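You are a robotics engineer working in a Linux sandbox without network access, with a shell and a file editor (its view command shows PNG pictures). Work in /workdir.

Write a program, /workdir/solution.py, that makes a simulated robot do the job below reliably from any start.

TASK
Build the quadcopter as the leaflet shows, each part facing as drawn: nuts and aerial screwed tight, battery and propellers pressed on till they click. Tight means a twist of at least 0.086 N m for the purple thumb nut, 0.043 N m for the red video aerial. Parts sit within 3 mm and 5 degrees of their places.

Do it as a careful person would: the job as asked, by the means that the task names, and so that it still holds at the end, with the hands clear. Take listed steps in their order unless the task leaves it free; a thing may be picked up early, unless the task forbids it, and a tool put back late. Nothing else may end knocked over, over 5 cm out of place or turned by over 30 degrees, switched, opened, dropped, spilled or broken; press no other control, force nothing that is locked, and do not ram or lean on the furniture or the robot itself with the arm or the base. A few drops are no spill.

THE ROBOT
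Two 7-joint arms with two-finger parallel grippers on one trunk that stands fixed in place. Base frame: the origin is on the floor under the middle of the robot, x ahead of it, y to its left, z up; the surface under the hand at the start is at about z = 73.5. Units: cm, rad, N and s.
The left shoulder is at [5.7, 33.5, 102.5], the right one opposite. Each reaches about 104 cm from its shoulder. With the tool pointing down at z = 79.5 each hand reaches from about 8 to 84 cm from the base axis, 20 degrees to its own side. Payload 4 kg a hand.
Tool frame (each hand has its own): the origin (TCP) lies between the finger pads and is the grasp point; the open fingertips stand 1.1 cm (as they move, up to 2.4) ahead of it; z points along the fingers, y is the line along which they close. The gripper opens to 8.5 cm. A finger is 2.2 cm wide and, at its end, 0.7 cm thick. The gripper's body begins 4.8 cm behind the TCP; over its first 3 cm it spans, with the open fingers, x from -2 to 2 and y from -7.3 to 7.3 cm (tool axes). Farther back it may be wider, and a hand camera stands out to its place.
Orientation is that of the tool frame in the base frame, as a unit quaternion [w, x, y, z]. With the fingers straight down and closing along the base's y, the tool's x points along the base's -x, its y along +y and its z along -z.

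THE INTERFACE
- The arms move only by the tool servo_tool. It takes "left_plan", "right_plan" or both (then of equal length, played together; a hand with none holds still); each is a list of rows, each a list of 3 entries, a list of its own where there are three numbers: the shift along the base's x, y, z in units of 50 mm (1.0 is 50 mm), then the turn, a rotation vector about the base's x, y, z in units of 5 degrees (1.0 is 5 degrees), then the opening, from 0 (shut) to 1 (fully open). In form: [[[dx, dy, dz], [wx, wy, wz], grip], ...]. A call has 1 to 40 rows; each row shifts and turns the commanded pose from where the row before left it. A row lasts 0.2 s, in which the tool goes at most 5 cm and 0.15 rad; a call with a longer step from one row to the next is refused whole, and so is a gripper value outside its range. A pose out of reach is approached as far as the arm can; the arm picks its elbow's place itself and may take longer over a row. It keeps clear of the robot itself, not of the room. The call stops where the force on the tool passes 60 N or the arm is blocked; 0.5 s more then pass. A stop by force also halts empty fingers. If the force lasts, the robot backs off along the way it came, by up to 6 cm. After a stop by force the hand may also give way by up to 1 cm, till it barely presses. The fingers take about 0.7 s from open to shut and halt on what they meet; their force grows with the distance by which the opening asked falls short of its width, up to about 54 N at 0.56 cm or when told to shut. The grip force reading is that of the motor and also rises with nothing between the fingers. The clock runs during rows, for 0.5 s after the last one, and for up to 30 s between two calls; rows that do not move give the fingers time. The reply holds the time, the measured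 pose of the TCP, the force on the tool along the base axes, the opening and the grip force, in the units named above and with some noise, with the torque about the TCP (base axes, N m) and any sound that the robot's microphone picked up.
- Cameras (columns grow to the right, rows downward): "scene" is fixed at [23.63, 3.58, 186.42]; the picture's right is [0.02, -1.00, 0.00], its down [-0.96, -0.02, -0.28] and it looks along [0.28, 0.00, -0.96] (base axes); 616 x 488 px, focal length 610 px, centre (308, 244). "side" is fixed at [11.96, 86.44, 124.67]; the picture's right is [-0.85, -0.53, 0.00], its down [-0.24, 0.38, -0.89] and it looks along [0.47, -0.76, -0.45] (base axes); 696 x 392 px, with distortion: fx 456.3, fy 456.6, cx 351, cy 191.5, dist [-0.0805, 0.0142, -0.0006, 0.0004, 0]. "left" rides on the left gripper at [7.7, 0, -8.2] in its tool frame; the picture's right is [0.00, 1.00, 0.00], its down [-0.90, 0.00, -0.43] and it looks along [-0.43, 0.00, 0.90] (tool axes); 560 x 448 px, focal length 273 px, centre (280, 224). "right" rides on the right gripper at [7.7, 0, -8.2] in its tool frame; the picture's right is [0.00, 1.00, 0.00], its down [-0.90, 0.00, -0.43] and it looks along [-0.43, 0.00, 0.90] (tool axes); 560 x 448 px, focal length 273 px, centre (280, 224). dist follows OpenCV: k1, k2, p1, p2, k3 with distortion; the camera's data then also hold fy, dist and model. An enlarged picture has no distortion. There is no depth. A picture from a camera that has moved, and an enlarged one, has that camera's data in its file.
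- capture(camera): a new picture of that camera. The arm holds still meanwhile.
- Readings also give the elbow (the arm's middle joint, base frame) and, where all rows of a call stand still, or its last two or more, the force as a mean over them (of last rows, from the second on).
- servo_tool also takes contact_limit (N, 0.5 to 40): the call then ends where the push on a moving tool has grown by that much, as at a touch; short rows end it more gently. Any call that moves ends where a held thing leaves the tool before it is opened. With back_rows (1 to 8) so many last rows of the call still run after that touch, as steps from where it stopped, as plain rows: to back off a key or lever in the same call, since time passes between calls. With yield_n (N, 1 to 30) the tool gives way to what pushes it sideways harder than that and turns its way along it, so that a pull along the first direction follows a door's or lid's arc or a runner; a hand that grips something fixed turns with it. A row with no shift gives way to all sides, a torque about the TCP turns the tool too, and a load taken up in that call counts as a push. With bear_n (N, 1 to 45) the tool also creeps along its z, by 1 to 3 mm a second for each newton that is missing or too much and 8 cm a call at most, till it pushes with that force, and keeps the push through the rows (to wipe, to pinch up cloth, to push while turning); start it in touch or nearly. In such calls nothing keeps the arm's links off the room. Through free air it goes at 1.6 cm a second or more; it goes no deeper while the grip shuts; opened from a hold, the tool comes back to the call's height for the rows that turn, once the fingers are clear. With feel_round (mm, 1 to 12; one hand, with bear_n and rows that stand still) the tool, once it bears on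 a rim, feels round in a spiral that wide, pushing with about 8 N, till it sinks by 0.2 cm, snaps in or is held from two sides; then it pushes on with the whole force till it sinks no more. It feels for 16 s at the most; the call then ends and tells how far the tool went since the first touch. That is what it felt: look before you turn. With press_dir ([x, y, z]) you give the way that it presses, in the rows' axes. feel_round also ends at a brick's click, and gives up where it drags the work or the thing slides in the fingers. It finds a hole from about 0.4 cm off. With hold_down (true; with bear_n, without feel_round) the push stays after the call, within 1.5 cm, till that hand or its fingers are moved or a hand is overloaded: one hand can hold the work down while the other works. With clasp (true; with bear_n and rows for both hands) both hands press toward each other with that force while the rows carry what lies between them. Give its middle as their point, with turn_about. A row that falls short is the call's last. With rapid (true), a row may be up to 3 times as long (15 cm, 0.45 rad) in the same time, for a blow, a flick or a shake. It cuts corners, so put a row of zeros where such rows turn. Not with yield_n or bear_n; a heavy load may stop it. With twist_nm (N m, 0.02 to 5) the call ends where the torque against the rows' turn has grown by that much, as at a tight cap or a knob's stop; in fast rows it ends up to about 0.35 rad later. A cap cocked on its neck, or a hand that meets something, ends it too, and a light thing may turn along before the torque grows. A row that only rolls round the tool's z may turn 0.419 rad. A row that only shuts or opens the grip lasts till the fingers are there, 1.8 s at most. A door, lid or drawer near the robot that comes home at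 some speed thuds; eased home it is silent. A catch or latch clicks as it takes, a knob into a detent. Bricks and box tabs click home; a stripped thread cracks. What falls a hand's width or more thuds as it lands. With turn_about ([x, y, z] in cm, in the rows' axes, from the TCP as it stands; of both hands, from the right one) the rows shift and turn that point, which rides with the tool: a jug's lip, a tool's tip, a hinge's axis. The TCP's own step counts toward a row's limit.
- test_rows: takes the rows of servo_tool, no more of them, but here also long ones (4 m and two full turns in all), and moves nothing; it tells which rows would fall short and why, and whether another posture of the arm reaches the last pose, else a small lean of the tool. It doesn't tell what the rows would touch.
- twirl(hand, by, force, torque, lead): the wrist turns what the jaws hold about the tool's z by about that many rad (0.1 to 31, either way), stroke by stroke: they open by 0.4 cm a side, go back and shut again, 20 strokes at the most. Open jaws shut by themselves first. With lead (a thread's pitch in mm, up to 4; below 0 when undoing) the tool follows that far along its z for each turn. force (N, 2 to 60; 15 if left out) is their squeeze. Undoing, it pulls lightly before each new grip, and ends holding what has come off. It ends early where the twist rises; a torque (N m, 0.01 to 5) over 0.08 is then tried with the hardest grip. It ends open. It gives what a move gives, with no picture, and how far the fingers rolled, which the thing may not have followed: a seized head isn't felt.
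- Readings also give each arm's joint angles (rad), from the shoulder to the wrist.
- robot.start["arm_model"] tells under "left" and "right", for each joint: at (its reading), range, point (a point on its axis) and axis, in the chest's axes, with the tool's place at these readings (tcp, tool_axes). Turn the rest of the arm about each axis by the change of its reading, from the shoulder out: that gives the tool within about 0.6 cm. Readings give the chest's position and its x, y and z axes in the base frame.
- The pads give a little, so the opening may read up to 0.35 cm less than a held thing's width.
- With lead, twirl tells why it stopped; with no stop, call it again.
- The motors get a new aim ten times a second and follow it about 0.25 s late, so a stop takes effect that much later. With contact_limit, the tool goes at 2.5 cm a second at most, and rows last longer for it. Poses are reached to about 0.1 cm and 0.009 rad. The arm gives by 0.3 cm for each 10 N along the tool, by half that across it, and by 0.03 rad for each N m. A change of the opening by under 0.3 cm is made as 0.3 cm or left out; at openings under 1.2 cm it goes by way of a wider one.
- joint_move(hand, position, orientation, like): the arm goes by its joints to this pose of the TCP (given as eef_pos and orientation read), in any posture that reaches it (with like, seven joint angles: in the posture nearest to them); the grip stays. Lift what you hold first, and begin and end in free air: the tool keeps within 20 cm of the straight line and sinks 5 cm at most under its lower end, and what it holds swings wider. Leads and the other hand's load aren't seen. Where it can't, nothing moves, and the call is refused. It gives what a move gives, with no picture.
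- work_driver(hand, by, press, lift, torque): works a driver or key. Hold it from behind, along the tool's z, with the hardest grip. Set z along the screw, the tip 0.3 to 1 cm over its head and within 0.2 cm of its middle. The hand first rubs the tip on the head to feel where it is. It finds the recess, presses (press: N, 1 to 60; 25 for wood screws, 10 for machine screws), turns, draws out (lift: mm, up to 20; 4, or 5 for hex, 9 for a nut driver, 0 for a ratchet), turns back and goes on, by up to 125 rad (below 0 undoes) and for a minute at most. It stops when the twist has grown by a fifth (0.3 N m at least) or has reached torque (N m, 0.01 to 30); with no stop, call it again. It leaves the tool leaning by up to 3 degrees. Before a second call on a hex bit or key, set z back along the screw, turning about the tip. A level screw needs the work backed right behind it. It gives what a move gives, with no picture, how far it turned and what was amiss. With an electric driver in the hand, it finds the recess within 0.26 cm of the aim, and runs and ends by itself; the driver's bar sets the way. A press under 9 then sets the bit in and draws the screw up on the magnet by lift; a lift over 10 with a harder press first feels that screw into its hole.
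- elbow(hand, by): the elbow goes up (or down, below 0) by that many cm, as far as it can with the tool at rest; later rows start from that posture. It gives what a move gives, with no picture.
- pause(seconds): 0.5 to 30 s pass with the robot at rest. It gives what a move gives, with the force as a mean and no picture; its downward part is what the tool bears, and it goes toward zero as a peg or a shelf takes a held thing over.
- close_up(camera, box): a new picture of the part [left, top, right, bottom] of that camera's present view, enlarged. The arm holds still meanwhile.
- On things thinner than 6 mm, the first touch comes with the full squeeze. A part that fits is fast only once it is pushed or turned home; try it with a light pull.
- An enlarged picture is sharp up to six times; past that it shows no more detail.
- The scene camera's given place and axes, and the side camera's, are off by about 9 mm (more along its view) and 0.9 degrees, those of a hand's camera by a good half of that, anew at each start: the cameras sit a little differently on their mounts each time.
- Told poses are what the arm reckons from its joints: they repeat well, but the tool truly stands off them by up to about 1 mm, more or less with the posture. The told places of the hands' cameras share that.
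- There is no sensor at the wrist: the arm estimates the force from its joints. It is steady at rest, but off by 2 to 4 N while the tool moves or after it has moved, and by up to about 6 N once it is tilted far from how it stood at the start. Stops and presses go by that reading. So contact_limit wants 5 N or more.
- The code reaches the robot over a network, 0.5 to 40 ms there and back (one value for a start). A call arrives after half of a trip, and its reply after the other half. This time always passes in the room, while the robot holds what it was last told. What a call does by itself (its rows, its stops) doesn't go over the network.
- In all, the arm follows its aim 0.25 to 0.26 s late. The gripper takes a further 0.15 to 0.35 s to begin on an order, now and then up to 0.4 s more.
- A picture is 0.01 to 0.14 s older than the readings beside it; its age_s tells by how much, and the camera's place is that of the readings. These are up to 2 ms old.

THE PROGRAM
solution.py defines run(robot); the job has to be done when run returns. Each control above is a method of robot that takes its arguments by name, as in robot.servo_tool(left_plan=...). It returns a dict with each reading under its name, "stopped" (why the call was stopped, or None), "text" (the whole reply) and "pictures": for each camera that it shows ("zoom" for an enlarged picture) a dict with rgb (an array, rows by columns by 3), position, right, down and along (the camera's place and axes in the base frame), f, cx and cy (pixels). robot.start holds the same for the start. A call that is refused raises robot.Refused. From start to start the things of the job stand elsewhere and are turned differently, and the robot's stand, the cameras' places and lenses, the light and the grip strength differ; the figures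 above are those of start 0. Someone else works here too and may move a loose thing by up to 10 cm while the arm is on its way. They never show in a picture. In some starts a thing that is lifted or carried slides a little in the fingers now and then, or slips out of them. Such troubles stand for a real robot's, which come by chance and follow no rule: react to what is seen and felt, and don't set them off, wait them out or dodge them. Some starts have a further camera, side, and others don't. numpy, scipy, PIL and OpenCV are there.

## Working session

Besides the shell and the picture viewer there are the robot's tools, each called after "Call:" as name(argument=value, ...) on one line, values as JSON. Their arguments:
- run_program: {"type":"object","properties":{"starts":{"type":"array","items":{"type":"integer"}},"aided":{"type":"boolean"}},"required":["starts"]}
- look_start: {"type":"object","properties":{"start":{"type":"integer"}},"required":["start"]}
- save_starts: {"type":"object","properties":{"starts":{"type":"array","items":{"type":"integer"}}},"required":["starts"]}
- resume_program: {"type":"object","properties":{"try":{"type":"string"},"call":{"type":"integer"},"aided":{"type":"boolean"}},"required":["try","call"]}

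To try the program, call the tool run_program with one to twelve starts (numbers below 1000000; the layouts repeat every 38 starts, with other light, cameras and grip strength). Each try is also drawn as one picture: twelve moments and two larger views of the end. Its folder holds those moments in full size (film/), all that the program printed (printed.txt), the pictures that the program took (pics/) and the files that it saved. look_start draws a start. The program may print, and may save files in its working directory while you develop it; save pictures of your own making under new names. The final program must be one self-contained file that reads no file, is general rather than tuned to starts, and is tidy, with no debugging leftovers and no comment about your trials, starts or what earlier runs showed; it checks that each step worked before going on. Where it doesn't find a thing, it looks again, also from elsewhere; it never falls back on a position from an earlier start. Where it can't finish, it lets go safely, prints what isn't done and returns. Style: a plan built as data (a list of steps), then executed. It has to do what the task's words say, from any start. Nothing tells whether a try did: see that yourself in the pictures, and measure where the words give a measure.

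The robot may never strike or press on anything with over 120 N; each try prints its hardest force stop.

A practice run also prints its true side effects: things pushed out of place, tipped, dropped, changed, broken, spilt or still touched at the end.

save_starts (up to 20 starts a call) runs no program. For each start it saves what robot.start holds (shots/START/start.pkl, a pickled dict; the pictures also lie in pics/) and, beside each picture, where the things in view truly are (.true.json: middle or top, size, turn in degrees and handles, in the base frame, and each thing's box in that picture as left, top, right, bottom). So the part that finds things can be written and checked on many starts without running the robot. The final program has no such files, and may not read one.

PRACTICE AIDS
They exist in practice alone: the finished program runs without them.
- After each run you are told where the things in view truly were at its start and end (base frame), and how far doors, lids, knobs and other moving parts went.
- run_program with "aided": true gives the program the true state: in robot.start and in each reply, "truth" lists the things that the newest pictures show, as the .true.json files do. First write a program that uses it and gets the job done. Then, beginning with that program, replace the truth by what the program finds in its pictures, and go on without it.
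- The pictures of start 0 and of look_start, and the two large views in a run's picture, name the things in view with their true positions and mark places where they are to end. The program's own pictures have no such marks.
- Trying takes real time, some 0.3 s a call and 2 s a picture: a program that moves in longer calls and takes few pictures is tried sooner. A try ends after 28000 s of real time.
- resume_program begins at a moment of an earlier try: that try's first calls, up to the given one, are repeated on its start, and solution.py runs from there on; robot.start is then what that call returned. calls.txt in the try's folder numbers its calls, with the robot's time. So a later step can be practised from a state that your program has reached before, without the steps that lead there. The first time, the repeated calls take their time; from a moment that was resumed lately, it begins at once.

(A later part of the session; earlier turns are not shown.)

```bash
cd /workdir; cat src/i_choose.py src/j_move.py
```

```text
# ----------------------------------------------------------------------------
# Choosing: grasps, places to set things down, and the place to build.
# ----------------------------------------------------------------------------

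LEANS = (0, 12, -12, 24, -24, 35, -35, 45, -45, 52, -52)
PLAYS = (1.5, 0.8)
LEAST_ROOM = 0.12
PINCH_TRIALS = 8000
STAND_OFF = shift(z=-4.5)
RAKE_OPENING, RAKE_LENGTH, DRAG_LENGTH = 0.8, 8.0, 3.5


@dataclass
class Transfer:
    """A way to take a part somewhere; the hold is the tool's pose in the part's frame."""
    part: Part
    hand: Hand
    grip: Grip
    hold: np.ndarray
    opening: float
    goal: np.ndarray
    cost: float


def lean_of(T):
    return np.degrees(np.arccos(np.clip(-T[..., 2, 2], -1, 1)))


def jaws_at(point, across):
    """The frame at a point that has its y along the closing line and its z as nearly upright as may be."""
    ahead = unit(np.cross(across, UP))
    return pose(np.column_stack([ahead, across, np.cross(ahead, across)]), point)


def holds_on(grips, T, leans):
    """The grips, tool poses (in the part's frame) and drawbacks with which a part can be taken up.

    A leaning finger dips one corner, so it holds the part near that corner, and deeper if it can.
    """
    for grip in grips:
        point = apply(T, grip.point)
        for across in (T[:3, :3] @ line for line in grip.level_lines(T)):
            frame = inverse(T) @ jaws_at(point, across)
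            deepest = point[2] - TABLE - 0.2 - abs(across[2]) * (grip.width / 2 + 1.5)
            for lean in leans:
                sine, cosine = np.sin(np.radians(lean)), np.cos(np.radians(lean))
                aside = np.clip(sine, -0.5, 0.5)
                for depth in {min(deepest, grip.depth + more) for more in ((0, 0.6) if lean else (0,))}:
                    beyond = (depth - (1.1 - abs(aside)) * abs(sine)) / cosine
                    if beyond > -0.05:
                        hold = frame @ turn("y", -lean) @ DOWN @ shift(-aside, 0, beyond - fingertip(grip.width))
                        yield grip, hold, grip.drawback + max(0, 0.35 - beyond)


def room_to_grip(bench, part, T, grip, hold, opening):
    """The least gap around the hand, open and shut, when it is at a part in this pose."""
    tool, gap = T @ hold, 1.0
    for width in (opening, grip.width + 0.3):
        form = form_of_hand(width)
        heights = apply(tool, form.points)[:, 2] - TABLE
        if heights.min() < 0.1 or heights[form.points[:, 2] < -3].min() < 0.8:
            return -1.0
        if form.gap(apply(inverse(hold), part.kind.cloud), 0.1) < 0.03:
            return -1.0
        gap = bench.room(form, tool, [part], gap)
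    return gap


def pinch(part, tips):
    """The grip and the hold that fingers get with their tips in this pose, or None if they don't meet it squarely."""
    points = apply(inverse(tips), part.cloud)
    points = points[(abs(points[:, 0]) < 1.1) & (points[:, 2] < 0)]
    low, high = points[:, 1].min(), points[:, 1].max()
    inner = points[(abs(points[:, 0]) < 0.9) & (points[:, 2] < -0.25)]
    sides = [inner[abs(inner[:, 1] - y) < 0.07][:, ::2] for y in (low, high)]
    if not (0.5 < high - low < 7.5 and all(map(len, sides))):
        return None
    if cKDTree(sides[0]).query(sides[1])[0].min() > 0.15 + 0.15 * (high - low):
        return None
    frame = inverse(part.pose) @ tips @ shift(y=(low + high) / 2)
    x, z = np.concatenate(sides).mean(0)
    return Grip(apply(frame, (x, 0, z)), high - low, [frame[:3, 1]], -z), frame @ shift(z=-fingertip(high - low))


def seek_pinches(bench, hands, part):
    """Makeshift grips, holds and drawbacks for a part that lies where none of its grips has room."""
    generator, found = np.random.default_rng(), []
    lines = np.array([line for grip in part.kind.grips for line in grip.lines]) @ part.pose[:3, :3].T
    lines = lines[abs(lines[:, 2]) < 0.7]
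    for _ in range(PINCH_TRIALS if len(lines) else 0):
        lean, aside, depth = generator.uniform((-50, -0.8, 0.3), (50, 0.8, 1.0))
        tips = jaws_at(generator.choice(part.cloud), generator.choice(lines)) @ turn("y", lean) @ DOWN @ shift(aside, 0, depth)
        grip, hold = pinch(part, tips) or (None, None)
        if grip and min(hand.strain(part.pose @ hold) for hand in hands) < 1:
            if room_to_grip(bench, part, part.pose, grip, hold, grip.width + PLAYS[-1]) > LEAST_ROOM:
                found.append((grip, hold, 3 - min(grip.depth, 0.7) + 0.1 * np.linalg.norm(grip.point - part.shape.middle)))
        if len(found) == 60:
            break
    return found


def best_transfer(bench, hands, part, start, goals, straight):
    """The cheapest way to take a part from a pose to one of the goals, or None.

    If it is to go straight onto the drone, the tool has to point down, best with its camera over the drone.
    """
    grips = [grip for grip in part.kind.grips if grip.drawback <= 1 or not straight]
    holds = list(holds_on(grips, start, (0,)) if straight else chain(holds_on(grips, start, LEANS), part.pinches))
    if not holds or not len(goals):
        return None
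    grips, in_part, drawbacks = map(np.array, zip(*holds))
    picks, places = start @ in_part, np.array(goals)[:, None] @ in_part
    turning = np.arccos(np.clip(((places[..., :3, :3] * picks[:, :3, :3]).sum((-1, -2)) - 1) / 2, -1, 1))
    tips, half_widths = np.array([(fingertip(grip.width), grip.width / 2 + 1) for grip in grips]).T
    x, y, z, height = np.moveaxis(places[..., 2, :], -1, 0)
    barred = (height + tips * z - 1.1 * abs(x) - half_widths * abs(y) < TABLE) | (lean_of(places) > (2 if straight else 62))
    awkward = drawbacks + 0.05 * turning + (lean_of(picks) + lean_of(places)) / 80 + np.where(barred, np.inf, 0)
    inward = (bench.base.pose[:3, 3] - goals[0][:3, 3]) * (1, 1, 0)
    if straight and np.linalg.norm(inward) > 3:
        awkward += 0.02 * (np.linalg.norm(inward) - places[..., :3, 0] @ inward)
    strains = np.array([np.broadcast_arrays(*(np.maximum(hand.strain(T), hand.strain(T @ STAND_OFF)) for T in (picks, places)))
                        for hand in hands])
    costs = awkward + np.where(strains.max(1) > 1, np.inf, 0.5 * (strains ** 2).sum(1))

    @lru_cache(None)
    def room_at_start(k):
        grip, hold = grips[k], in_part[k]
        openings = [min(FULL_OPENING, grip.width + play) for play in PLAYS]
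        rooms = [room_to_grip(bench, part, start, grip, hold, opening) for opening in openings]
        return (rooms[0], openings[0]) if rooms[0] >= min(0.5, rooms[1]) else (rooms[1], openings[1])

    best = None
    for index in np.argsort(costs, axis=None)[:3000]:
        h, g, k = np.unravel_index(index, costs.shape)
        if costs[h, g, k] >= (best.cost - 0.05 if best else np.inf):
            break
        grip, hold, (room, opening) = grips[k], in_part[k], room_at_start(k)
        if room > LEAST_ROOM:
            room = min(room, room_to_grip(bench, part, goals[g], grip, hold, grip.width + 0.7))
            cost = costs[h, g, k] + max(0, 0.6 - room)
            if room > LEAST_ROOM and (best is None or cost < best.cost):
                best = Transfer(part, hands[h], grip, hold, opening, goals[g], cost)
    return best


def gap_to_drone(sites, points):
    """How far points lie from the finished drone's arms and body, for sites given as (x, y, yaw)."""
    sites = np.asarray(sites, float)
    local = (points[:, :2] @ [1, 1j] - (sites[..., :2] @ [1, 1j])[..., None]) * np.exp(-1j * np.radians(sites[..., 2:] + 45))
    along, aside = np.maximum(abs(local.real), abs(local.imag)), np.minimum(abs(local.real), abs(local.imag))
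    return np.minimum(np.hypot(np.maximum(along - STUD - MOTOR, 0), aside) - 1.6, abs(local) - 8.2)


def in_the_way(sites, part, T):
    """Whether a loose part in this pose hampers the building, or could no longer be taken up."""
    grip = apply(T, [part.kind.grips[0].point])
    wide_berth = 8.0 if part.kind in PROPELLERS else 4.0
    return ((gap_to_drone(sites, apply(T, part.kind.cloud[::25])).min(-1) < 1.5)
            | (gap_to_drone(sites, grip)[..., 0] < wide_berth))


def best_site(bench, hands):
    """Where to build, as (x, y, yaw): where the fewest things have to be moved beforehand."""
    here = (*bench.base.pose[:2, 3], yaw_of(bench.base.pose))
    sites = np.array([here, *product(range(36, 72, 2), range(-30, 31, 2), here[2] + np.arange(-45, 45, 15))])
    moved = np.arange(len(sites)) > 0
    motors = (sites[:, :2] @ [1, 1j])[:, None] + (STUD + MOTOR) * np.exp(1j * np.radians(sites[:, 2:] + CORNERS))
    motors = np.stack([motors.real, motors.imag], -1)
    shoulders = np.array([hand.shoulder[:2] for hand in hands])
    to_motors = np.linalg.norm(motors - shoulders[:, None, None], axis=-1)
    to_middle = np.linalg.norm(sites[:, :2] - shoulders[:, None], axis=-1)
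    reaches_motors = (to_motors.max(-1) < 69) & (to_motors.min(-1) > 30)
    reaches_body = (to_middle < 61) & (to_middle > 37)

    cost = moved * (1.0 + 0.01 * np.linalg.norm(sites[:, :2] - here[:2], axis=1) + 0.001 * abs(sites[:, 2] - here[2]))
    takes = np.linalg.norm(here[:2] - shoulders, axis=1) < 73
    cost += moved * ~(takes[:, None] & (to_middle < 69)).any(0)
    cost += 0.05 * np.maximum(0, to_middle.min(0) - 55)
    cost += 50 * ((to_motors.min(0).max(-1) > 68) | ~reaches_body.any(0) | (inland(bench.table, motors).min(-1) < 5))
    for part in bench.known([bench.base]):
        if part.kind is LEAFLET:
            cost += 50 * (gap_to_drone(sites, part.cloud[part.cloud[:, 2] < TABLE + 1]).min(-1) < 6)
        elif part.kind is STAND:
            cost += 50 * (gap_to_drone(sites, part.cloud[::25]).min(-1) < 2)
        else:
            takes = np.linalg.norm(part.middle[:2] - shoulders, axis=1) < 70
            delivers = takes[:, None] & (reaches_motors if part.kind in PROPELLERS else reaches_body)
            hampers = in_the_way(sites, part, part.pose) & (moved | (part.kind not in EARLY))
            cost += np.maximum(hampers, 0.8 * ~delivers.any(0))
    return sites[cost.argmin()]


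def free_spots(bench, hands, part, site):
    """Places with room for a part, however it lies, the best first."""
    spots = np.array(list(product(range(28, 80, 2), range(-56, 57, 2))), float)
    size = part.shape.radius
    others = np.concatenate([other.cloud[::8] for other in bench.known([part])])
    room = cKDTree(others[others[:, 2] < TABLE + 8, :2]).query(spots)[0] - size
    clear = gap_to_drone(site, spots) > max(size + 2, 8.5 if part.kind in PROPELLERS else 5)
    reach = np.array([np.linalg.norm(spots - hand.shoulder[:2], axis=1) for hand in hands])
    cost = (0.3 * np.maximum(0, 6 - room) + 0.03 * np.linalg.norm(spots - part.middle[:2], axis=1)
            + 0.1 * np.maximum(0, abs(reach - 51).min(0) - 11))
    order = [k for k in np.argsort(cost) if clear[k] and room[k] > 1.5 and inland(bench.table, spots[k]) > size + 3]
    chosen = []
    for spot in spots[order]:
        if all(np.linalg.norm(spot - other) > 5 for other in chosen):
            chosen.append(spot)
    return chosen


def resting(kind, spot, rest=UPRIGHT):
    """The poses of a part at rest on a spot."""
    foot = np.r_[apply(rest, kind.shape.middle)[:2], apply(rest, kind.shape.points)[:, 2].min() * (tilt_of(rest) > 1)]
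    return [flat(*spot, yaw, TABLE) @ shift(*-foot) @ rest for yaw in range(0, 360, 15)]


def tippings(part, tilt):
    """The ways to tilt a part by so much from upright that, let go of on the table, it ends more upright than it is."""
    lines = {tuple(line.round(3)) for grip in part.kind.grips for line in grip.level_lines(part.pose) if line[2] == 0}
    angles = np.arange(tilt + 6, 181, 2)
    for line in map(unit, sorted(lines)):
        ups = Rotation.from_rotvec(np.outer(angles, line), degrees=True).as_matrix()[:, 2]
        heights = ((part.kind.cloud.mean(0) - part.shape.points) @ ups.T).max(0)
        if angles[np.diff(heights, append=np.inf) > 0][0] < tilt_of(part.pose) - 40:
            yield from_step(np.r_[0, 0, 0, np.radians(tilt) * line])


def best_relay(bench, hands, part, site, seats):
    """A way to set a part down upright on a free spot from which it can go to its seat, or else toward that."""
    def transfer(start, spot, rests=(UPRIGHT,)):
        return best_transfer(bench, hands, part, start, [T for rest in rests for T in resting(part.kind, spot, rest)], False)

    spots = free_spots(bench, hands, part, site)
    options = (transfer(part.pose, spot) for spot in spots)
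    options = list(islice((way for way in options if way and best_transfer(bench, hands, part, way.goal, seats, True)), 3))
    if options:
        return options[np.argmin([option.cost + 0.1 * k for k, option in enumerate(options)])]
    middle = np.mean([hand.shoulder[:2] for hand in hands], 0) + (42, 0)
    spots = sorted(spots, key=lambda spot: np.linalg.norm(spot - middle))[:8]
    for tilt, spot in product([0, *range(10, int(tilt_of(part.pose)) - 50, 10)], spots):
        option = transfer(part.pose, spot, tippings(part, tilt) if tilt else [UPRIGHT])
        if option:
            return option
    for spot in spots:
        goals = resting(part.kind, spot, pose(part.pose[:3, :3]))
        goals = [T for T in goals[::2] if transfer(T, spot)] or goals[3:14]
        option = best_transfer(bench, hands, part, part.pose, goals, False)
        if option:
            return option
    return None


def can_be_taken(bench, hands, part, T):
    return best_transfer(bench, hands, part, T, [T], False) is not None


def best_rake(bench, hands, part):
    """A way to draw a part over the table with the fingertips, as (hand, first tool pose, shift), or None."""
    form, cloud = form_of_hand(RAKE_OPENING), part.cloud
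    options = []
    for hand, turned, lean, aside in product(hands, np.arange(-180, 180, 22.5), (0, 24, -24, 40, -40), (0, 1.5, -1.5)):
        outward = np.degrees(np.arctan2(*(part.middle - hand.shoulder)[1::-1])) + turned
        tool = tool_at(part.middle + aside * heading(outward + 90), outward + 180 * (lean < 0), lean)
        tool = shift(z=max(TABLE, cloud[:, 2].min()) + 0.25 - apply(tool, form.points)[:, 2].min()) @ tool
        while hand.strain(tool) < 2 and form.gap(apply(inverse(tool), cloud), 0.5) < 0.5:
            tool = shift(*0.5 * heading(outward)) @ tool
        way = -RAKE_LENGTH * heading(outward)
        if hand.strain(tool) < 0.95 and inland(bench.table, part.middle + way) > part.shape.radius:
            options.append((hand.strain(tool) + abs(turned) / 60 + abs(aside) / 4, hand, tool, way))
    for _, hand, tool, way in sorted(options, key=lambda option: option[0]):
        stages = [shift(*share * way) for share in np.linspace(0, 1, 6)]
        if (all(bench.room(form, stage @ tool, [part]) > 0.2 for stage in stages)
                and all(bench.room(part.shape, stage @ part.pose, [part]) > 0 for stage in stages[3:])):
            return hand, tool, way
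    return None


def best_drag(bench, hands):
    """A way to drag the drone clear of what lies against it, as (hold on one of its parts, shift), or None."""
    pieces = bench.pieces_of(bench.base)
    holds = [best_transfer(bench, hands, piece, piece.pose, [piece.pose], True) for piece in pieces]

    def merit(way):
        rooms = [bench.room(bench.drone.shape, shift(*share * way) @ bench.base.pose, pieces) for share in (0.3, 0.6, 1)]
        reach = min(np.linalg.norm((bench.base.middle + way - hand.shoulder)[:2]) for hand in hands)
        return sum(rooms) + 3 * min(0, *rooms) - 0.1 * abs(reach - 50)
    way = max((DRAG_LENGTH * heading(angle) for angle in range(0, 360, 20)), key=merit)
    return (min(filter(None, holds), key=lambda hold: hold.cost), way) if any(holds) else None


def way_out(bench, hand):
    """The shift after which a load can be lifted straight up, since something may hang over it."""
    forms = [(hand.load.shape, hand.tool @ hand.load_pose), (form_of_hand(hand.width), hand.tool)]

    def drawback(way):
        shifts = [*np.linspace(0, way, 6)[1:], *(way + rise * UP for rise in np.arange(0, 6, 0.25))]
        overlaps = [-bench.room(form, shift(*step) @ T, [hand.load], 0.0) for step in shifts for form, T in forms]
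        return sum(overlaps) + np.linalg.norm(way) / 10
    ways = [0.3 * UP + length * heading(angle) for length in (1.5, 3.5) for angle in range(0, 360, 30)]
    return 0.3 * UP if drawback(0.3 * UP) < 0.15 else min([0.3 * UP, *ways], key=drawback)


def best_berth(bench, hand, site):
    """Where to put a load down again: where it came from, if that was on the table, or else on a free spot."""
    part, origin = hand.load, hand.origin
    if apply(origin, part.shape.points)[:, 2].min() < TABLE + 0.6 and bench.room(part.shape, origin, [part]) > 0.3:
        return origin
    goals = [resting(part.kind, spot, pose(origin[:3, :3]))[0] for spot in free_spots(bench, [hand], part, site)[:6]]
    return min(goals, key=lambda T: hand.strain(T @ inverse(hand.load_pose)), default=origin)


# ----------------------------------------------------------------------------
# Moving through free air.
# ----------------------------------------------------------------------------

RISES = (0, 0.7, 1.5, 2.5, 3.5, 5, 6.5, 8, 12, 17, 24)


class Mover:
    def __init__(self, robot):
        readings = dict(robot.start)
        self.hands = [Hand(robot, name, readings) for name in ("left", "right")]
        self.bench = Bench()

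    def park(self, hand):
        if not hand.parked:
            self.cross(hand, tool_at((38, 54 * hand.side, TABLE + 32), 90 * hand.side))
            hand.parked = True

    def head_for(self, hand, goal):
        """Move to a pose in free air, or as near as the arm can, with the other hand out of the way."""
        self.park(self.hands[hand is self.hands[0]])
        hand.parked = False
        self.cross(hand, goal)

    def travel(self, hand, goal):
        self.head_for(hand, goal)
        if hand.miss(goal) > 0.4:
            hand.go(goal)
        if hand.miss(goal) > 0.4:
            hand.shunned.append((goal, 2.0))
            raise Trouble(f"the {hand.name} hand fell short of its pose")

    def cross(self, hand, goal):
        """Move to a pose over all that lies between. A load is kept low, so that it can't fall far."""
        forms = [(form_of_hand(max(hand.width, hand.opening)), UPRIGHT)]
        route = [hand.tool, *hand.route(hand.tool, goal, 0.5)]
        if hand.load:
            forms.append((hand.load.kind.bounds, hand.load_pose))
            route = [shift(z=min(hand.tool[2, 3], goal[2, 3]) - T[2, 3]) @ T for T in route]

        def is_clear(T):
            return all(apply(T @ held, form.points)[:, 2].min() > TABLE + 1.0
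                       and self.bench.room(form, T @ held, [hand.load], 1.2) >= 1.2 for form, held in forms)

        rises = [next((rise for rise in RISES if is_clear(shift(z=rise) @ T)), RISES[-1]) for T in route]
        heights = np.where(rises, [T[2, 3] + rise for T, rise in zip(route, rises)], 0)
        route = [shift(z=max(0, z - T[2, 3])) @ T for T, z in zip(route, ndimage.maximum_filter1d(heights, 7))]
        arrived = hand.go(*route[:-1:2], route[-1], goal)
        self.check_load(hand)
        if not arrived:
            raise Trouble(f"the {hand.name} hand was stopped on its way")

    def check_load(self, hand):
        part = hand.load
        if part and hand.width < 0.1:
            hand.set_opening(1.5)
            part.ride_on(None)
            hand.load, part.pose = None, None
            raise Trouble(f"the {part.kind.name} slipped out of the fingers")
        if part and hand.width < hand.grip.width - 0.45:
            hand.grip = replace(hand.grip, width=hand.width)
            raise Trouble(f"the {part.kind.name} has shifted in the fingers")
```

```bash
cd /workdir; cat src/k_look.py src/l_handle.py
```

```text
# ----------------------------------------------------------------------------
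# Looking, with the hands' cameras.
# ----------------------------------------------------------------------------

SURVEY_HEIGHT = TABLE + 38.5
CALIBRATION_VIEWS = [(-130, 0, 19), (-90, 22, 22), (-45, 0, 19), (45, 0, 19), (90, -10, 27), (130, 0, 19)]
OUTWARD, INWARD = [(55, 5, 90), (55, 30, 90)], [(55, 56, -90), (55, 30, -90)]
ASLANT = [(29, 40, 0), (31, 12, 0), (58, 7, 30), (64, 30, 45), (60, 42, 180), (56, 12, 165)]
FREE, HELD, SLID = (1, 1, 1, 4, 4, 8), (0.1, 0.1, 0.03, 1, 1, 1), (0.3, 0.05, 0.5, 1, 8, 8)
PINCHED = (1.5, 1.5, 0.03, 0.3, 0.3, 20)
LOOSELY_SEATED, THREADED = (0.1, 0.1, 0.4, 3, 3, 5), (0.04, 0.04, 0.4, 0.7, 0.7, 1)
SLIDES = [UPRIGHT, shift(z=0.6), *(turn(axis, angle) for axis in "yz" for angle in (7, -7))]
SURE = 0.48


class Observer(Mover):
    def sweep(self, hand, stations):
        views = []
        hand.opening = FULL_OPENING
        for x, y, yaw in stations:
            self.head_for(hand, tool_at((x, y * hand.side, SURVEY_HEIGHT), yaw * hand.side))
            views += [hand.shoot((middle, 0.45), 0.5) for middle in (0.25, 0.75)]
        return views

    def survey(self):
        """Look the table over from both sides, calibrating the cameras in between."""
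        for hand in self.hands:
            hand.unwind(SURVEY_HEIGHT)
        outward = {hand: self.sweep(hand, OUTWARD) for hand in self.hands}
        views = sum(outward.values(), [])
        self.take_stock(views)
        for hand in self.hands[::-1]:
            self.calibrate(hand)
            for view in outward[hand]:
                view.camera = view.told @ hand.correction
            views += self.sweep(hand, INWARD)
        self.take_stock(views)
        self.find_missing(views)

    def take_stock(self, views):
        bench = self.bench
        bench.table = Chart(views).tabletop()
        bench.floor = floor_around(bench.table), UPRIGHT
        bench.identify(views, [bench.leaflet])
        bench.identify(views, bench.parts[1:])

    def review(self):
        """Look the table over again, since something is not as it was thought to be."""
        views = []
        for hand in self.hands:
            self.park(self.hands[hand is self.hands[0]])
            hand.unwind(SURVEY_HEIGHT)
            views += self.sweep(hand, INWARD + OUTWARD)
        self.bench.remodel()
        self.bench.confirm(views)
        self.seek(views)
        self.find_missing(views)

    def find_missing(self, views):
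        """Look from further sides for what the views did not show, and lastly on the drone."""
        for hand in self.hands:
            if self.bench.missing():
                views = views + self.sweep(hand, ASLANT)
                self.seek(views)
        for part in self.bench.missing():
            if part.kind.grips and self.bench.base.pose is not None:
                part.pose = shift(z=ROOF + 1) @ self.bench.base.pose
                self.examine(part, 11 - part.shape.radius)

    def seek(self, views):
        """Seek what is missing, first as it usually lies and then any way up, and examine what turns up."""
        bench = self.bench
        missing = bench.missing()
        if missing:
            bench.identify(views, missing)
        for part in (part for part in missing if part.kind.grips):
            if part.pose is not None:
                self.examine(part)
            if part.pose is None:
                for part.pose in rummage(views, bench.looks_of(part), bench.scene(UP, np.inf), bench.table)[:2]:
                    if self.examine(part):
                        break

    def examine(self, part, margin=2):
        """Look at a part's place from all round to see just how it lies; whether it is there."""
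        bench, kind = self.bench, self.bench.looks_of(part)
        middle, views = part.middle, []
        hand = min(self.hands, key=lambda hand: abs(np.linalg.norm((middle - hand.shoulder)[:2]) - 50))
        hand.opening = FULL_OPENING
        for roll in (-140, -70, 0, 70, 140):
            facing = hand.bearing(tool_at(middle, 0)) + 180 + roll
            for lean, distance in ((10, 23), (0, 26), (25, 30), (-15, 26), (30, 42), (0, 40)):
                T = hand.aimed_at(middle, facing, lean, distance)
                if hand.strain(T) < 0.9 and bench.room(form_of_hand(FULL_OPENING), T) > 2.5:
                    self.head_for(hand, T)
                    views.append(hand.shoot_at([middle], kind.shape.radius + margin))
                    break
        scene = bench.scene(middle, kind.shape.radius + margin + 10, bench.pieces_of(part))
        guesses = [*rummage(views, kind, scene, bench.table), part.pose] if views else []
        part.pose = pin_down(views, kind, guesses, [*scene, bench.floor]) if guesses else None
        if kind is NUT and part.pose is not None:
            part.pose = right_way_up(views, part.pose)
        return part.pose is not None

    def calibrate(self, hand):
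        """Look at one part from all round, and correct the camera's mount till the views agree."""
        def tour(part):
            facing = hand.bearing(tool_at(part.middle, 0)) + 180
            return np.array([hand.aimed_at(part.middle, facing + roll, lean, distance)
                             for roll, lean, distance in CALIBRATION_VIEWS])

        def drawback(part):
            room = min(self.bench.room(form_of_hand(FULL_OPENING), T) for T in tour(part))
            return hand.strain(tour(part)).max() + (room < 3) + 0.3 * (part.shape.radius < 4) + 0.2 * (part.kind in PROPELLERS)

        targets = [part for part in self.bench.known() if part.kind.grips and part.kind.period]
        for part in sorted(targets, key=drawback)[:4]:
            sightings = []
            for T in tour(part):
                self.head_for(hand, T)
                view = hand.shoot_at(part.cloud, 1.5)
                around_it = self.surroundings(hand, view, part)
                found = fit([view], part.shape, part.pose, around_it, (2, 2, 0.3, 0.3, 0.3, 10), 2.0)
                found = fit([view], part.shape, found.pose, around_it, FREE, 0.4)
                if found.score > 0.5:
                    sightings.append((view, found.pose))
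            if len(sightings) >= 5 and hand.calibrate(sightings, part.shape) < 0.07:
                return
        raise Trouble(f"the {hand.name} camera could not be calibrated")

    def surroundings(self, hand, view, *but):
        """What else may show near some parts: the hand itself, its load and their neighbours."""
        scene = self.bench.scene(but[0].middle, but[0].shape.radius + 3, [*but, hand.load, self.bench.leaflet])
        scene += [(view.fingers, view.tool), self.bench.floor]
        if hand.load and hand.load not in but:
            scene.append((hand.load.shape, view.tool @ hand.load_pose))
        return scene

    def spot(self, hand, part):
        """Measure a part that should lie about where it was last seen."""
        view = hand.shoot_at(part.cloud, 1.2)
        around_it = self.surroundings(hand, view, part)
        guesses = [part.pose @ turn("z", spin) for spin in ((0, 90, 180, 270) if part.kind is CONTROLLER else (0,))]
        fits = [fit([view], part.shape, guess, around_it, ON_TABLE, 0.8) for guess in guesses]
        merits = [found.score * likeness(view, part.shape, found.pose, around_it) for found in fits]
        if max(merits) < 0.4:
            part.pose = None
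            raise Trouble(f"the {part.kind.name} is not where it was")
        part.pose = fits[np.argmax(merits)].pose

    def measure_grasp(self, hand, part, grip):
        """Measure a part that the fingers have just shut on, which may have turned it; its pose in the hand.

        If other things hide it, it is taken to be where it was just seen.
        """
        view = hand.shoot_at(part.cloud, 0.8)
        point = apply(part.pose, grip.point)
        guesses = [about(point, turn("z", angle)) @ part.pose for angle in (0, 6, -6, 12, -12, 18, -18, 24, -24)]
        found = best_fit(view, part.shape, guesses, self.surroundings(hand, view, part), PINCHED, 0.4)
        if found.seen < 40:
            return inverse(view.tool) @ part.pose
        return inverse(view.tool) @ found.pose if found.score > SURE else None

    def measure_load(self, hand, view):
        """Measure how the load sits in the fingers. It may have turned a little, but not slid."""
        part = hand.load
        part.pose = view.tool @ hand.load_pose
        point = apply(hand.load_pose, hand.grip.point)
        around_it = self.surroundings(hand, view, part)
        found = fit([view], part.shape, part.pose, around_it, HELD, 0.3, view.tool)
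        if found.score < 0.7 or apart(part.shape, part.pose, found.pose) > 0.12:
            guesses = [view.tool @ about(point, slide) @ hand.load_pose for slide in SLIDES]
            slid = best_fit(view, part.shape, guesses, around_it, SLID, 0.6, view.tool, max(0.75, found.score))
            found = slid if slid.score > found.score + 0.1 * (found.score > SURE) else found
        load_pose = inverse(view.tool) @ found.pose
        if found.score < SURE or np.linalg.norm(apply(load_pose, hand.grip.point) - point) > 0.2:
            raise Trouble(f"the {part.kind.name} has slid in the fingers")
        part.pose, hand.load_pose = found.pose, load_pose

    def measure_drone(self, hand, view, span):
        bench = self.bench
        point = hand.tool[:3, 3]
        guesses = [about(point, turn("z", angle)) @ bench.base.pose for angle in (0, -3, 3, -6, 6, -9, -12, -16, -20)]
        around_it = self.surroundings(hand, view, *bench.built.values())
        found = best_fit(view, bench.drone.shape, guesses, around_it, ON_TABLE, span)
        if found.score < SURE:
            raise Trouble("the drone is not where it was")
        bench.base.pose = found.pose

    def measure_host(self, hand, view, host, span):
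        """Measure the drone, and then the part of it that is to take another, as that has some play."""
        self.measure_drone(hand, view, span)
        if host is not self.bench.base:
            around_it = self.surroundings(hand, view, host)
            host.pose = fit([view], host.shape, host.pose, around_it, (0.1, 0.1, 0.01, 0.03, 0.03, 1), 0.2).pose


# ----------------------------------------------------------------------------
# Handling: taking parts up and setting them down.
# ----------------------------------------------------------------------------

MOST_MOVES = 12


class Handler(Observer):
    site = None

    def approach(self, transfer):
        transfer.hand.opening = min(FULL_OPENING, transfer.grip.width + 2.5)
        self.travel(transfer.hand, transfer.part.pose @ transfer.hold @ STAND_OFF)

    def close_in(self, transfer):
        """Bring the fingers round a part and shut them; whether they then stand as wide as its grip."""
        hand, tool = transfer.hand, transfer.part.pose @ transfer.hold
        hand.opening = transfer.opening
        hand.go(tool @ shift(z=-3.5), tool @ shift(z=-2.5))
        if not hand.go(tool, contact_limit=8):
            return False
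        hand.set_opening(0)
        return abs(hand.width + 0.1 - transfer.grip.width) < 0.35

    def grasp(self, transfer):
        part, hand, grip = transfer.part, transfer.hand, transfer.grip
        tool = part.pose @ transfer.hold
        load_pose = self.measure_grasp(hand, part, grip) if self.close_in(transfer) else None
        if load_pose is None:
            hand.shunned.append((tool, max(0.9, 2 * hand.strain(tool))))
            hand.set_opening(max(transfer.opening, hand.width))
            hand.go(tool @ shift(z=-5))
            if part.base is None:
                part.pose = None
            raise Trouble(f"the fingers did not get hold of the {part.kind.name}")
        part.pose = hand.tool @ load_pose
        hand.load, hand.grip, hand.load_pose, hand.origin = part, grip, load_pose, part.pose

    def take(self, transfer):
        """Take up a part as planned; False if it lies so differently that it has to be planned anew."""
        part, hand, planned = transfer.part, transfer.hand, transfer.part.pose
        self.approach(transfer)
        self.spot(hand, part)
        if not part.kind.period:
            part.pose = part.pose @ turn("z", yaw_of(inverse(part.pose) @ planned))
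        if apart(part.shape, planned, part.pose) > 0.8:
            return False
        self.grasp(transfer)
        way = way_out(self.bench, hand)
        hand.go(*([shift(*way) @ hand.tool] if way[:2].any() else []), shift(*way + 1.2 * UP) @ hand.tool)
        self.check_load(hand)
        return True

    def lower(self, hand, goal, force=8):
        """Lower the load toward a pose till it touches; how high above that pose it is then."""
        hand.go(shift(z=hand.tool[2, 3] - (goal @ inverse(hand.load_pose))[2, 3]) @ goal @ inverse(hand.load_pose))
        hand.slide(-(self.height_over(hand, goal) + 1.0) * UP, 0.2, contact_limit=force)
        self.check_load(hand)
        return self.height_over(hand, goal)

    def touch_down(self, hand, goal):
        """Lower the load onto the table, once more if it stops early, as the force reading may mislead."""
        height = self.lower(hand, goal, 6)
        return self.lower(hand, goal, 6) if height > 0.3 else height

    def height_over(self, hand, goal):
        return (hand.tool @ hand.load_pose)[2, 3] - goal[2, 3]

    def release(self, hand, play=0.7):
        if hand.load:
            hand.load.pose, hand.load = hand.tool @ hand.load_pose, None
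            hand.set_opening(hand.grip.width + play)
        hand.go(hand.tool @ STAND_OFF)

    def set_down(self, hand, goal):
        part = hand.load
        self.travel(hand, shift(z=1.8) @ goal @ inverse(hand.load_pose))
        if self.touch_down(hand, goal) > 1.3:
            raise Trouble(f"the {part.kind.name} met something where it was to be set down")
        self.release(hand)
        part.pose = goal
        if tilt_of(goal) < 5:
            return self.spot(hand, part)
        hand.slide(-6 * hand.tool[:3, 2])
        if not self.examine(part):
            raise Trouble(f"the {part.kind.name} is not where it was set down")

    def let_go(self, hand):
        """Put back what the hand holds, and raise the hand."""
        if hand.load and hand.load.base is None:
            hand.slide(1.5 * UP)
            self.check_load(hand)
            part, goal = hand.load, best_berth(self.bench, hand, self.site)
            self.head_for(hand, shift(z=2.5) @ goal @ inverse(hand.load_pose))
            self.touch_down(hand, goal)
            self.release(hand, 1.4)
            part.pose = goal
        if hand.load:
            self.release(hand)
        for _ in range(3):
            if hand.tool[2, 3] < TABLE + 17:
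                hand.slide((TABLE + 18 - hand.tool[2, 3]) * UP)

    def carry(self, part, choose):
        """Move a part as the choice has it, choosing anew if it is found elsewhere."""
        entangled = self.bench.room(part.shape, part.pose, [part]) < 0.3
        for _ in range(4):
            transfer = choose()
            if transfer is None:
                raise Trouble(f"there is no way to take the {part.kind.name}")
            if self.take(transfer):
                self.set_down(transfer.hand, transfer.goal)
                if entangled:
                    self.review()
                return
        raise Trouble(f"the {part.kind.name} keeps moving")

    def rake(self, part):
        """Draw a part over the table with the fingertips, to where it may be taken."""
        for measured in (False, True):
            choice = best_rake(self.bench, self.hands, part)
            if choice is None:
                raise Trouble(f"there is no way to take the {part.kind.name}")
            hand, tool, way = choice
            hand.opening = RAKE_OPENING
            self.travel(hand, shift(z=4) @ tool)
            if not measured:
                self.spot(hand, part)
        if hand.go(tool, contact_limit=6):
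            hand.slide(way, 0.5, contact_limit=10)
        hand.slide(8 * UP)
        self.review()

    def drag_drone(self):
        """Drag the drone a little way over the table, to get at a part that lies against it."""
        choice = best_drag(self.bench, self.hands)
        if choice is None:
            raise Trouble("there is no way to drag the drone")
        transfer, way = choice
        hand, base = transfer.hand, self.bench.base
        self.approach(transfer)
        self.measure_drone(hand, hand.shoot_at(base.cloud), 1.0)
        if self.close_in(transfer):
            start = hand.tool
            hand.slide(way, 0.5, contact_limit=15)
            base.pose = hand.tool @ inverse(start) @ base.pose
        hand.set_opening(max(transfer.opening, hand.width))
        self.release(hand)
        self.review()

    def relay(self, part):
        step = next(step for step in PLAN if step.kind is part.kind and step.name not in self.bench.built)
        seats = [flat(*self.site, TABLE) @ place_in_drone(step) @ turn("z", spin) for spin in part.kind.spins]
        self.carry(part, lambda: best_relay(self.bench, self.hands, part, self.site, seats))

    def move_aside(self, part):
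        """Set a part down in a better place. If it can't be taken, move a neighbour, or rake it, or pinch it somehow."""
        bench = self.bench
        for mover in [part, *bench.neighbours(part.shape, part.pose, 4.0, [part])]:
            if can_be_taken(bench, self.hands, mover, mover.pose):
                return self.relay(mover)
        if best_rake(bench, self.hands, part):
            return self.rake(part)
        part.pinches = seek_pinches(bench, self.hands, part)
        if can_be_taken(bench, self.hands, part, part.pose):
            return self.relay(part)
        if part not in bench.neighbours(bench.drone.shape, bench.base.pose, 3.0):
            raise Trouble(f"there is no way to take the {part.kind.name}")
        self.drag_drone()

    def prepare_site(self):
        """Choose where to build, clear that place and bring the bottom plate there."""
        bench = self.bench
        if bench.base.pose is None:
            raise Trouble(f"the {BASE} was not found")
        self.site = best_site(bench, self.hands)
        goal = flat(*self.site, TABLE)
        moved = apart(BOTTOM.shape, goal, bench.base.pose) > 0.5
        for _ in range(MOST_MOVES):
            hampering = [part for part in bench.loose()
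                         if in_the_way(self.site, part, part.pose) and (moved or part.kind not in EARLY)]
            if moved and not hampering and not can_be_taken(bench, self.hands, bench.base, bench.base.pose):
                hampering = bench.neighbours(BOTTOM.shape, bench.base.pose, 4.0)
            if not hampering:
                break
            self.move_aside(hampering[0])
        if moved:
            self.carry(bench.base, lambda: best_transfer(bench, self.hands, bench.base, bench.base.pose, [goal], False))
```

```bash
cd /workdir; cat src/m_build.py src/z_run.py
```

```text
# ----------------------------------------------------------------------------
# Building: mounting one part after the other.
# ----------------------------------------------------------------------------

PITCH = 0.7
SNUG, TIGHT, AMPLE = 0.05, 0.12, 0.25


class Mounting:
    """One step of the plan, done with a part that the hand has taken."""

    def __init__(self, handler, step, transfer):
        self.handler, self.step, self.hand = handler, step, transfer.hand
        self.part, self.host = transfer.part, handler.bench.built[step.host]
        self.seat_on_host = inverse(self.host.pose) @ transfer.goal

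    @property
    def seat(self):
        return self.host.pose @ self.seat_on_host

    @property
    def clicked(self):
        return any(hand.clicked for hand in self.handler.hands)

    def insert(self):
        """Lower the load over its pins. Once it is on them it is not pulled back, as the drone might come with it."""
        hand, step = self.hand, self.step
        self.handler.travel(hand, shift(z=step.lead + 1.0) @ self.seat @ inverse(hand.load_pose))
        for _ in range(4):
            height = self.settle(self.line_up())
            if step.kind is NUT and height < 0.17:
                hand.load_pose, hand.origin = hand.load_pose @ NUT_TURNED_OVER, hand.origin @ NUT_TURNED_OVER
                raise Trouble(f"the {step.name} is upside down, as it meets no thread")
            if height < max(step.stop + 0.25, step.lead - 0.4):
                self.part.pose = hand.tool @ hand.load_pose
                self.part.ride_on(self.handler.bench.base)
                return
            hand.slide((step.lead + 0.6 - height) * UP)
        raise Trouble(f"the {step.name} does not go down onto its seat")

    def settle(self, goal):
        """Lower the load, feeling round with a light push if it catches; how high above the goal it is then."""
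        hand = self.hand
        if self.handler.lower(hand, goal) > self.step.stop + 0.25:
            hand.play([hand.row()] * 3, bear_n=7, feel_round=2)
            hand.bear(1)
            self.handler.check_load(hand)
        return self.handler.height_over(hand, goal)

    def line_up(self):
        """Bring the load just over its seat, by pictures that show both; the pose to lower it to."""
        hand, part = self.hand, self.part
        for attempt in range(4):
            view = hand.shoot_at(np.r_[self.host.cloud, apply(hand.tool @ hand.load_pose, part.shape.points)], 0.3)
            self.handler.measure_load(hand, view)
            self.handler.measure_host(hand, view, self.host, 0.3 if attempt else 1.0)
            goal = self.seat
            if not part.kind.period:
                goal = goal @ turn("z", yaw_of(inverse(goal) @ part.pose))
            off = inverse(goal) @ part.pose
            if attempt and np.linalg.norm(off[:2, 3]) < 0.07 and abs(yaw_of(off)) < 0.7:
                break
            hand.go(shift(z=self.step.lead + 0.35) @ goal @ inverse(hand.load_pose))
            self.handler.check_load(hand)
        return goal

    def screw(self):
        """Twirl the load down till it is snug, with the fingers centred anew between spells, and tighten it."""
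        hand, part = self.hand, self.part
        grip_height = hand.tool[2, 3] - part.pose[2, 3]
        hand.load = None
        for _ in range(8):
            reply = hand.send("twirl", hand=hand.name, by=13, force=15, torque=SNUG, lead=PITCH)
            hand.opening = max(hand.width, hand.grip.width + 0.7)
            height = self.measure()[2, 3]
            starts = np.array([tool_at(apply(self.seat, (0, 0, max(0, height) + grip_height)), yaw_of(hand.tool @ DOWN) + back)
                               for back in (0, 45, 90)])
            hand.go(starts[np.argmin(np.maximum(hand.strain(starts), hand.strain(starts @ turn("z", self.step.tightening))))])
            if reply["stopped"] and height < 0.22 and self.tighten() > TIGHT:
                return
        raise Trouble(f"the {self.step.name} does not screw tight")

    def tighten(self):
        """Turn on with the hardest grip, pushing so that the drone does not turn along; the twist reached (N m)."""
        hand, twists, reached = self.hand, [], 0.0
        hand.set_opening(0)
        hand.bear(self.step.push)
        while len(twists) < 8 and reached < AMPLE:
            hand.play([hand.row(rotation=-np.radians(self.step.tightening / 8) * UP)], bear_n=self.step.push)
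            twists.append(hand.reading("wrist_torque")[2])
            reached = max(reached, sum(twists[-3:]) / 3)
        hand.bear(1)
        hand.set_opening(hand.grip.width + 0.7)
        return reached

    def square_up(self):
        """Turn the load back on its shaft if it has turned in the fingers."""
        hand = self.hand
        for _ in range(2):
            self.part.pose = hand.tool @ hand.load_pose
            load_pose = self.handler.measure_grasp(hand, self.part, hand.grip)
            hand.load_pose = hand.load_pose if load_pose is None else load_pose
            error = yaw_of(inverse(self.seat) @ hand.tool @ hand.load_pose)
            if abs(error) < 2:
                return
            hand.go(about(self.seat[:3, 3], turn("z", -error)) @ hand.tool)

    def press(self):
        """Press the load down, harder and harder, till it clicks."""
        hand = self.hand
        if self.step.kind in PROPELLERS and not self.clicked:
            self.square_up()
        for force in (20, 33, 45, 45):
            if not self.clicked:
                hand.bear(force)
        for _ in range(3):
            if not self.clicked:
                hand.slide(-0.25 * UP)
        hand.bear(1, 8)

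    def measure(self):
        """Measure the part on the drone; its pose as seen from its seat."""
        hand, part, step = self.hand, self.part, self.step
        view = hand.shoot_at(np.r_[self.host.cloud, part.cloud], 0.3)
        self.handler.measure_host(hand, view, self.host, 0.8)
        spins = (0, 8, -8, 16, -16, 24, -24) if part.kind in PROPELLERS else (0,)
        guesses = [self.seat @ flat(0, 0, spin, z) for spin in spins for z in np.arange(0, step.stop + step.lead, 0.3)]
        slack = THREADED if step.fastening == "screw" else LOOSELY_SEATED
        found = best_fit(view, part.shape, guesses, self.handler.surroundings(hand, view, part), slack, 0.4)
        if found.score < SURE:
            part.ride_on(None)
            part.pose = None
            raise Trouble(f"the {step.name} is not on its seat")
        part.pose = found.pose
        return inverse(self.seat) @ found.pose

    def sits_right(self):
        """Whether the part is on its seat. Round parts and propellers may be turned any way."""
        off = self.measure()
        return np.linalg.norm(off[:3, 3]) < 0.25 and tilt_of(off) < 4 and (abs(yaw_of(off)) < 4 or self.part.kind.period < 360)

    def finish(self):
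        """Fasten the part, let go of it and check it."""
        hand, step = self.hand, self.step
        if step.fastening == "screw":
            self.screw()
        if step.fastening == "press":
            self.press()
        self.handler.release(hand)
        if not self.sits_right():
            raise Trouble(f"the {step.name} does not sit right")
        if step.fastening == "press" and not self.clicked:
            raise Trouble(f"the {step.name} did not click")
        if step.kind not in PROPELLERS:
            self.part.pose = self.seat
        self.handler.bench.built[step.name] = self.part
        self.handler.bench.remodel()
        hand.shunned.clear()


class Builder(Handler):
    def seats(self, step):
        return [self.bench.built[step.host].pose @ step.seat @ turn("z", spin) for spin in step.kind.spins]

    def is_on_pins(self, step, part):
        """Whether a part has fallen right onto its place."""
        offsets = (inverse(seat) @ part.pose for seat in self.seats(step))
        return any(apart(part.shape, off, shift(z=off[2, 3])) < 0.8 and -0.3 < off[2, 3] < step.lead for off in offsets)

    def fetch(self, step):
        """Take up a part for a step, after moving what keeps it from going straight to its seat."""
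        bench = self.bench
        for _ in range(MOST_MOVES):
            parts = [part for part in bench.loose() if part.kind is step.kind]
            if not parts:
                raise Trouble(f"the {step.kind.name} was not found")
            self.site = np.r_[bench.base.pose[:2, 3], yaw_of(bench.base.pose)]
            seats = self.seats(step)
            options = [best_transfer(bench, self.hands, part, part.pose, seats, True) for part in parts]
            hampering = bench.neighbours(step.kind.shape, seats[0], 0.8)
            if not any(options) and not any(can_be_taken(bench, self.hands, parts[0], seat) for seat in seats):
                hampering += [part for part in bench.loose() if in_the_way(self.site, part, part.pose)]
            if hampering or not any(options):
                self.move_aside((hampering + parts)[0])
                continue
            transfer = min(filter(None, options), key=lambda option: option.cost)
            if self.take(transfer):
                return transfer
        raise Trouble(f"no {step.kind.name} could be taken up")

    def mount(self, step):
        bench = self.bench
        if bench.base.pose is None:
            raise Trouble(f"the {BASE} was not found")
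        for part in bench.loose():
            if part.kind is step.kind and self.is_on_pins(step, part):
                part.ride_on(bench.base)
        if bench.perched():
            return self.mend(step, bench.perched())
        transfer = self.fetch(step)
        # Should this try fail, the next one is made with another hold.
        transfer.hand.shunned.append((transfer.goal @ transfer.hold, 0.6))
        for hand in self.hands:
            hand.clicked = False
        mounting = Mounting(self, step, transfer)
        mounting.insert()
        mounting.finish()

    def mend(self, step, part):
        """Go on with a part that was left on the drone unfinished."""
        seat = min(self.seats(step), key=lambda seat: apart(part.shape, seat, part.pose))
        transfer = best_transfer(self.bench, self.hands, part, seat, [seat], True)
        if transfer is None:
            raise Trouble(f"the {step.name} can't be reached")
        mounting = Mounting(self, step, transfer)
        self.approach(transfer)
        sits_right = mounting.sits_right()
        self.grasp(transfer)
        if not sits_right:
            mounting.settle(mounting.seat)
        mounting.finish()

    def stand_clear(self):
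        for hand in self.hands:
            self.let_go(hand)
        for hand in self.hands:
            self.park(hand)

    def recover(self):
        self.stand_clear()
        self.review()


# ----------------------------------------------------------------------------
# The job.
# ----------------------------------------------------------------------------

ATTEMPTS = 10


def persist(action, remedy):
    """Try an action, with the remedy after each failure; whether it worked in the end."""
    for attempt in range(ATTEMPTS):
        try:
            if attempt:
                remedy()
            action()
            return True
        except Exception as trouble:
            report(trouble)
    return False


def report(trouble):
    print(f"Trouble: {trouble}.")


def run(robot):
    builder = Builder(robot)
    jobs = [("finding the parts", builder.survey, builder.stand_clear),
            ("clearing a place to build", builder.prepare_site, builder.recover),
            *[(f"mounting the {step.name}", partial(builder.mount, step), builder.recover) for step in PLAN]]
    while jobs and persist(*jobs[0][1:]):
        jobs.pop(0)
    persist(builder.stand_clear, builder.stand_clear)
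    print("Not done: " + ", ".join(name for name, *_ in jobs) if jobs else "The quadcopter is built.")
```

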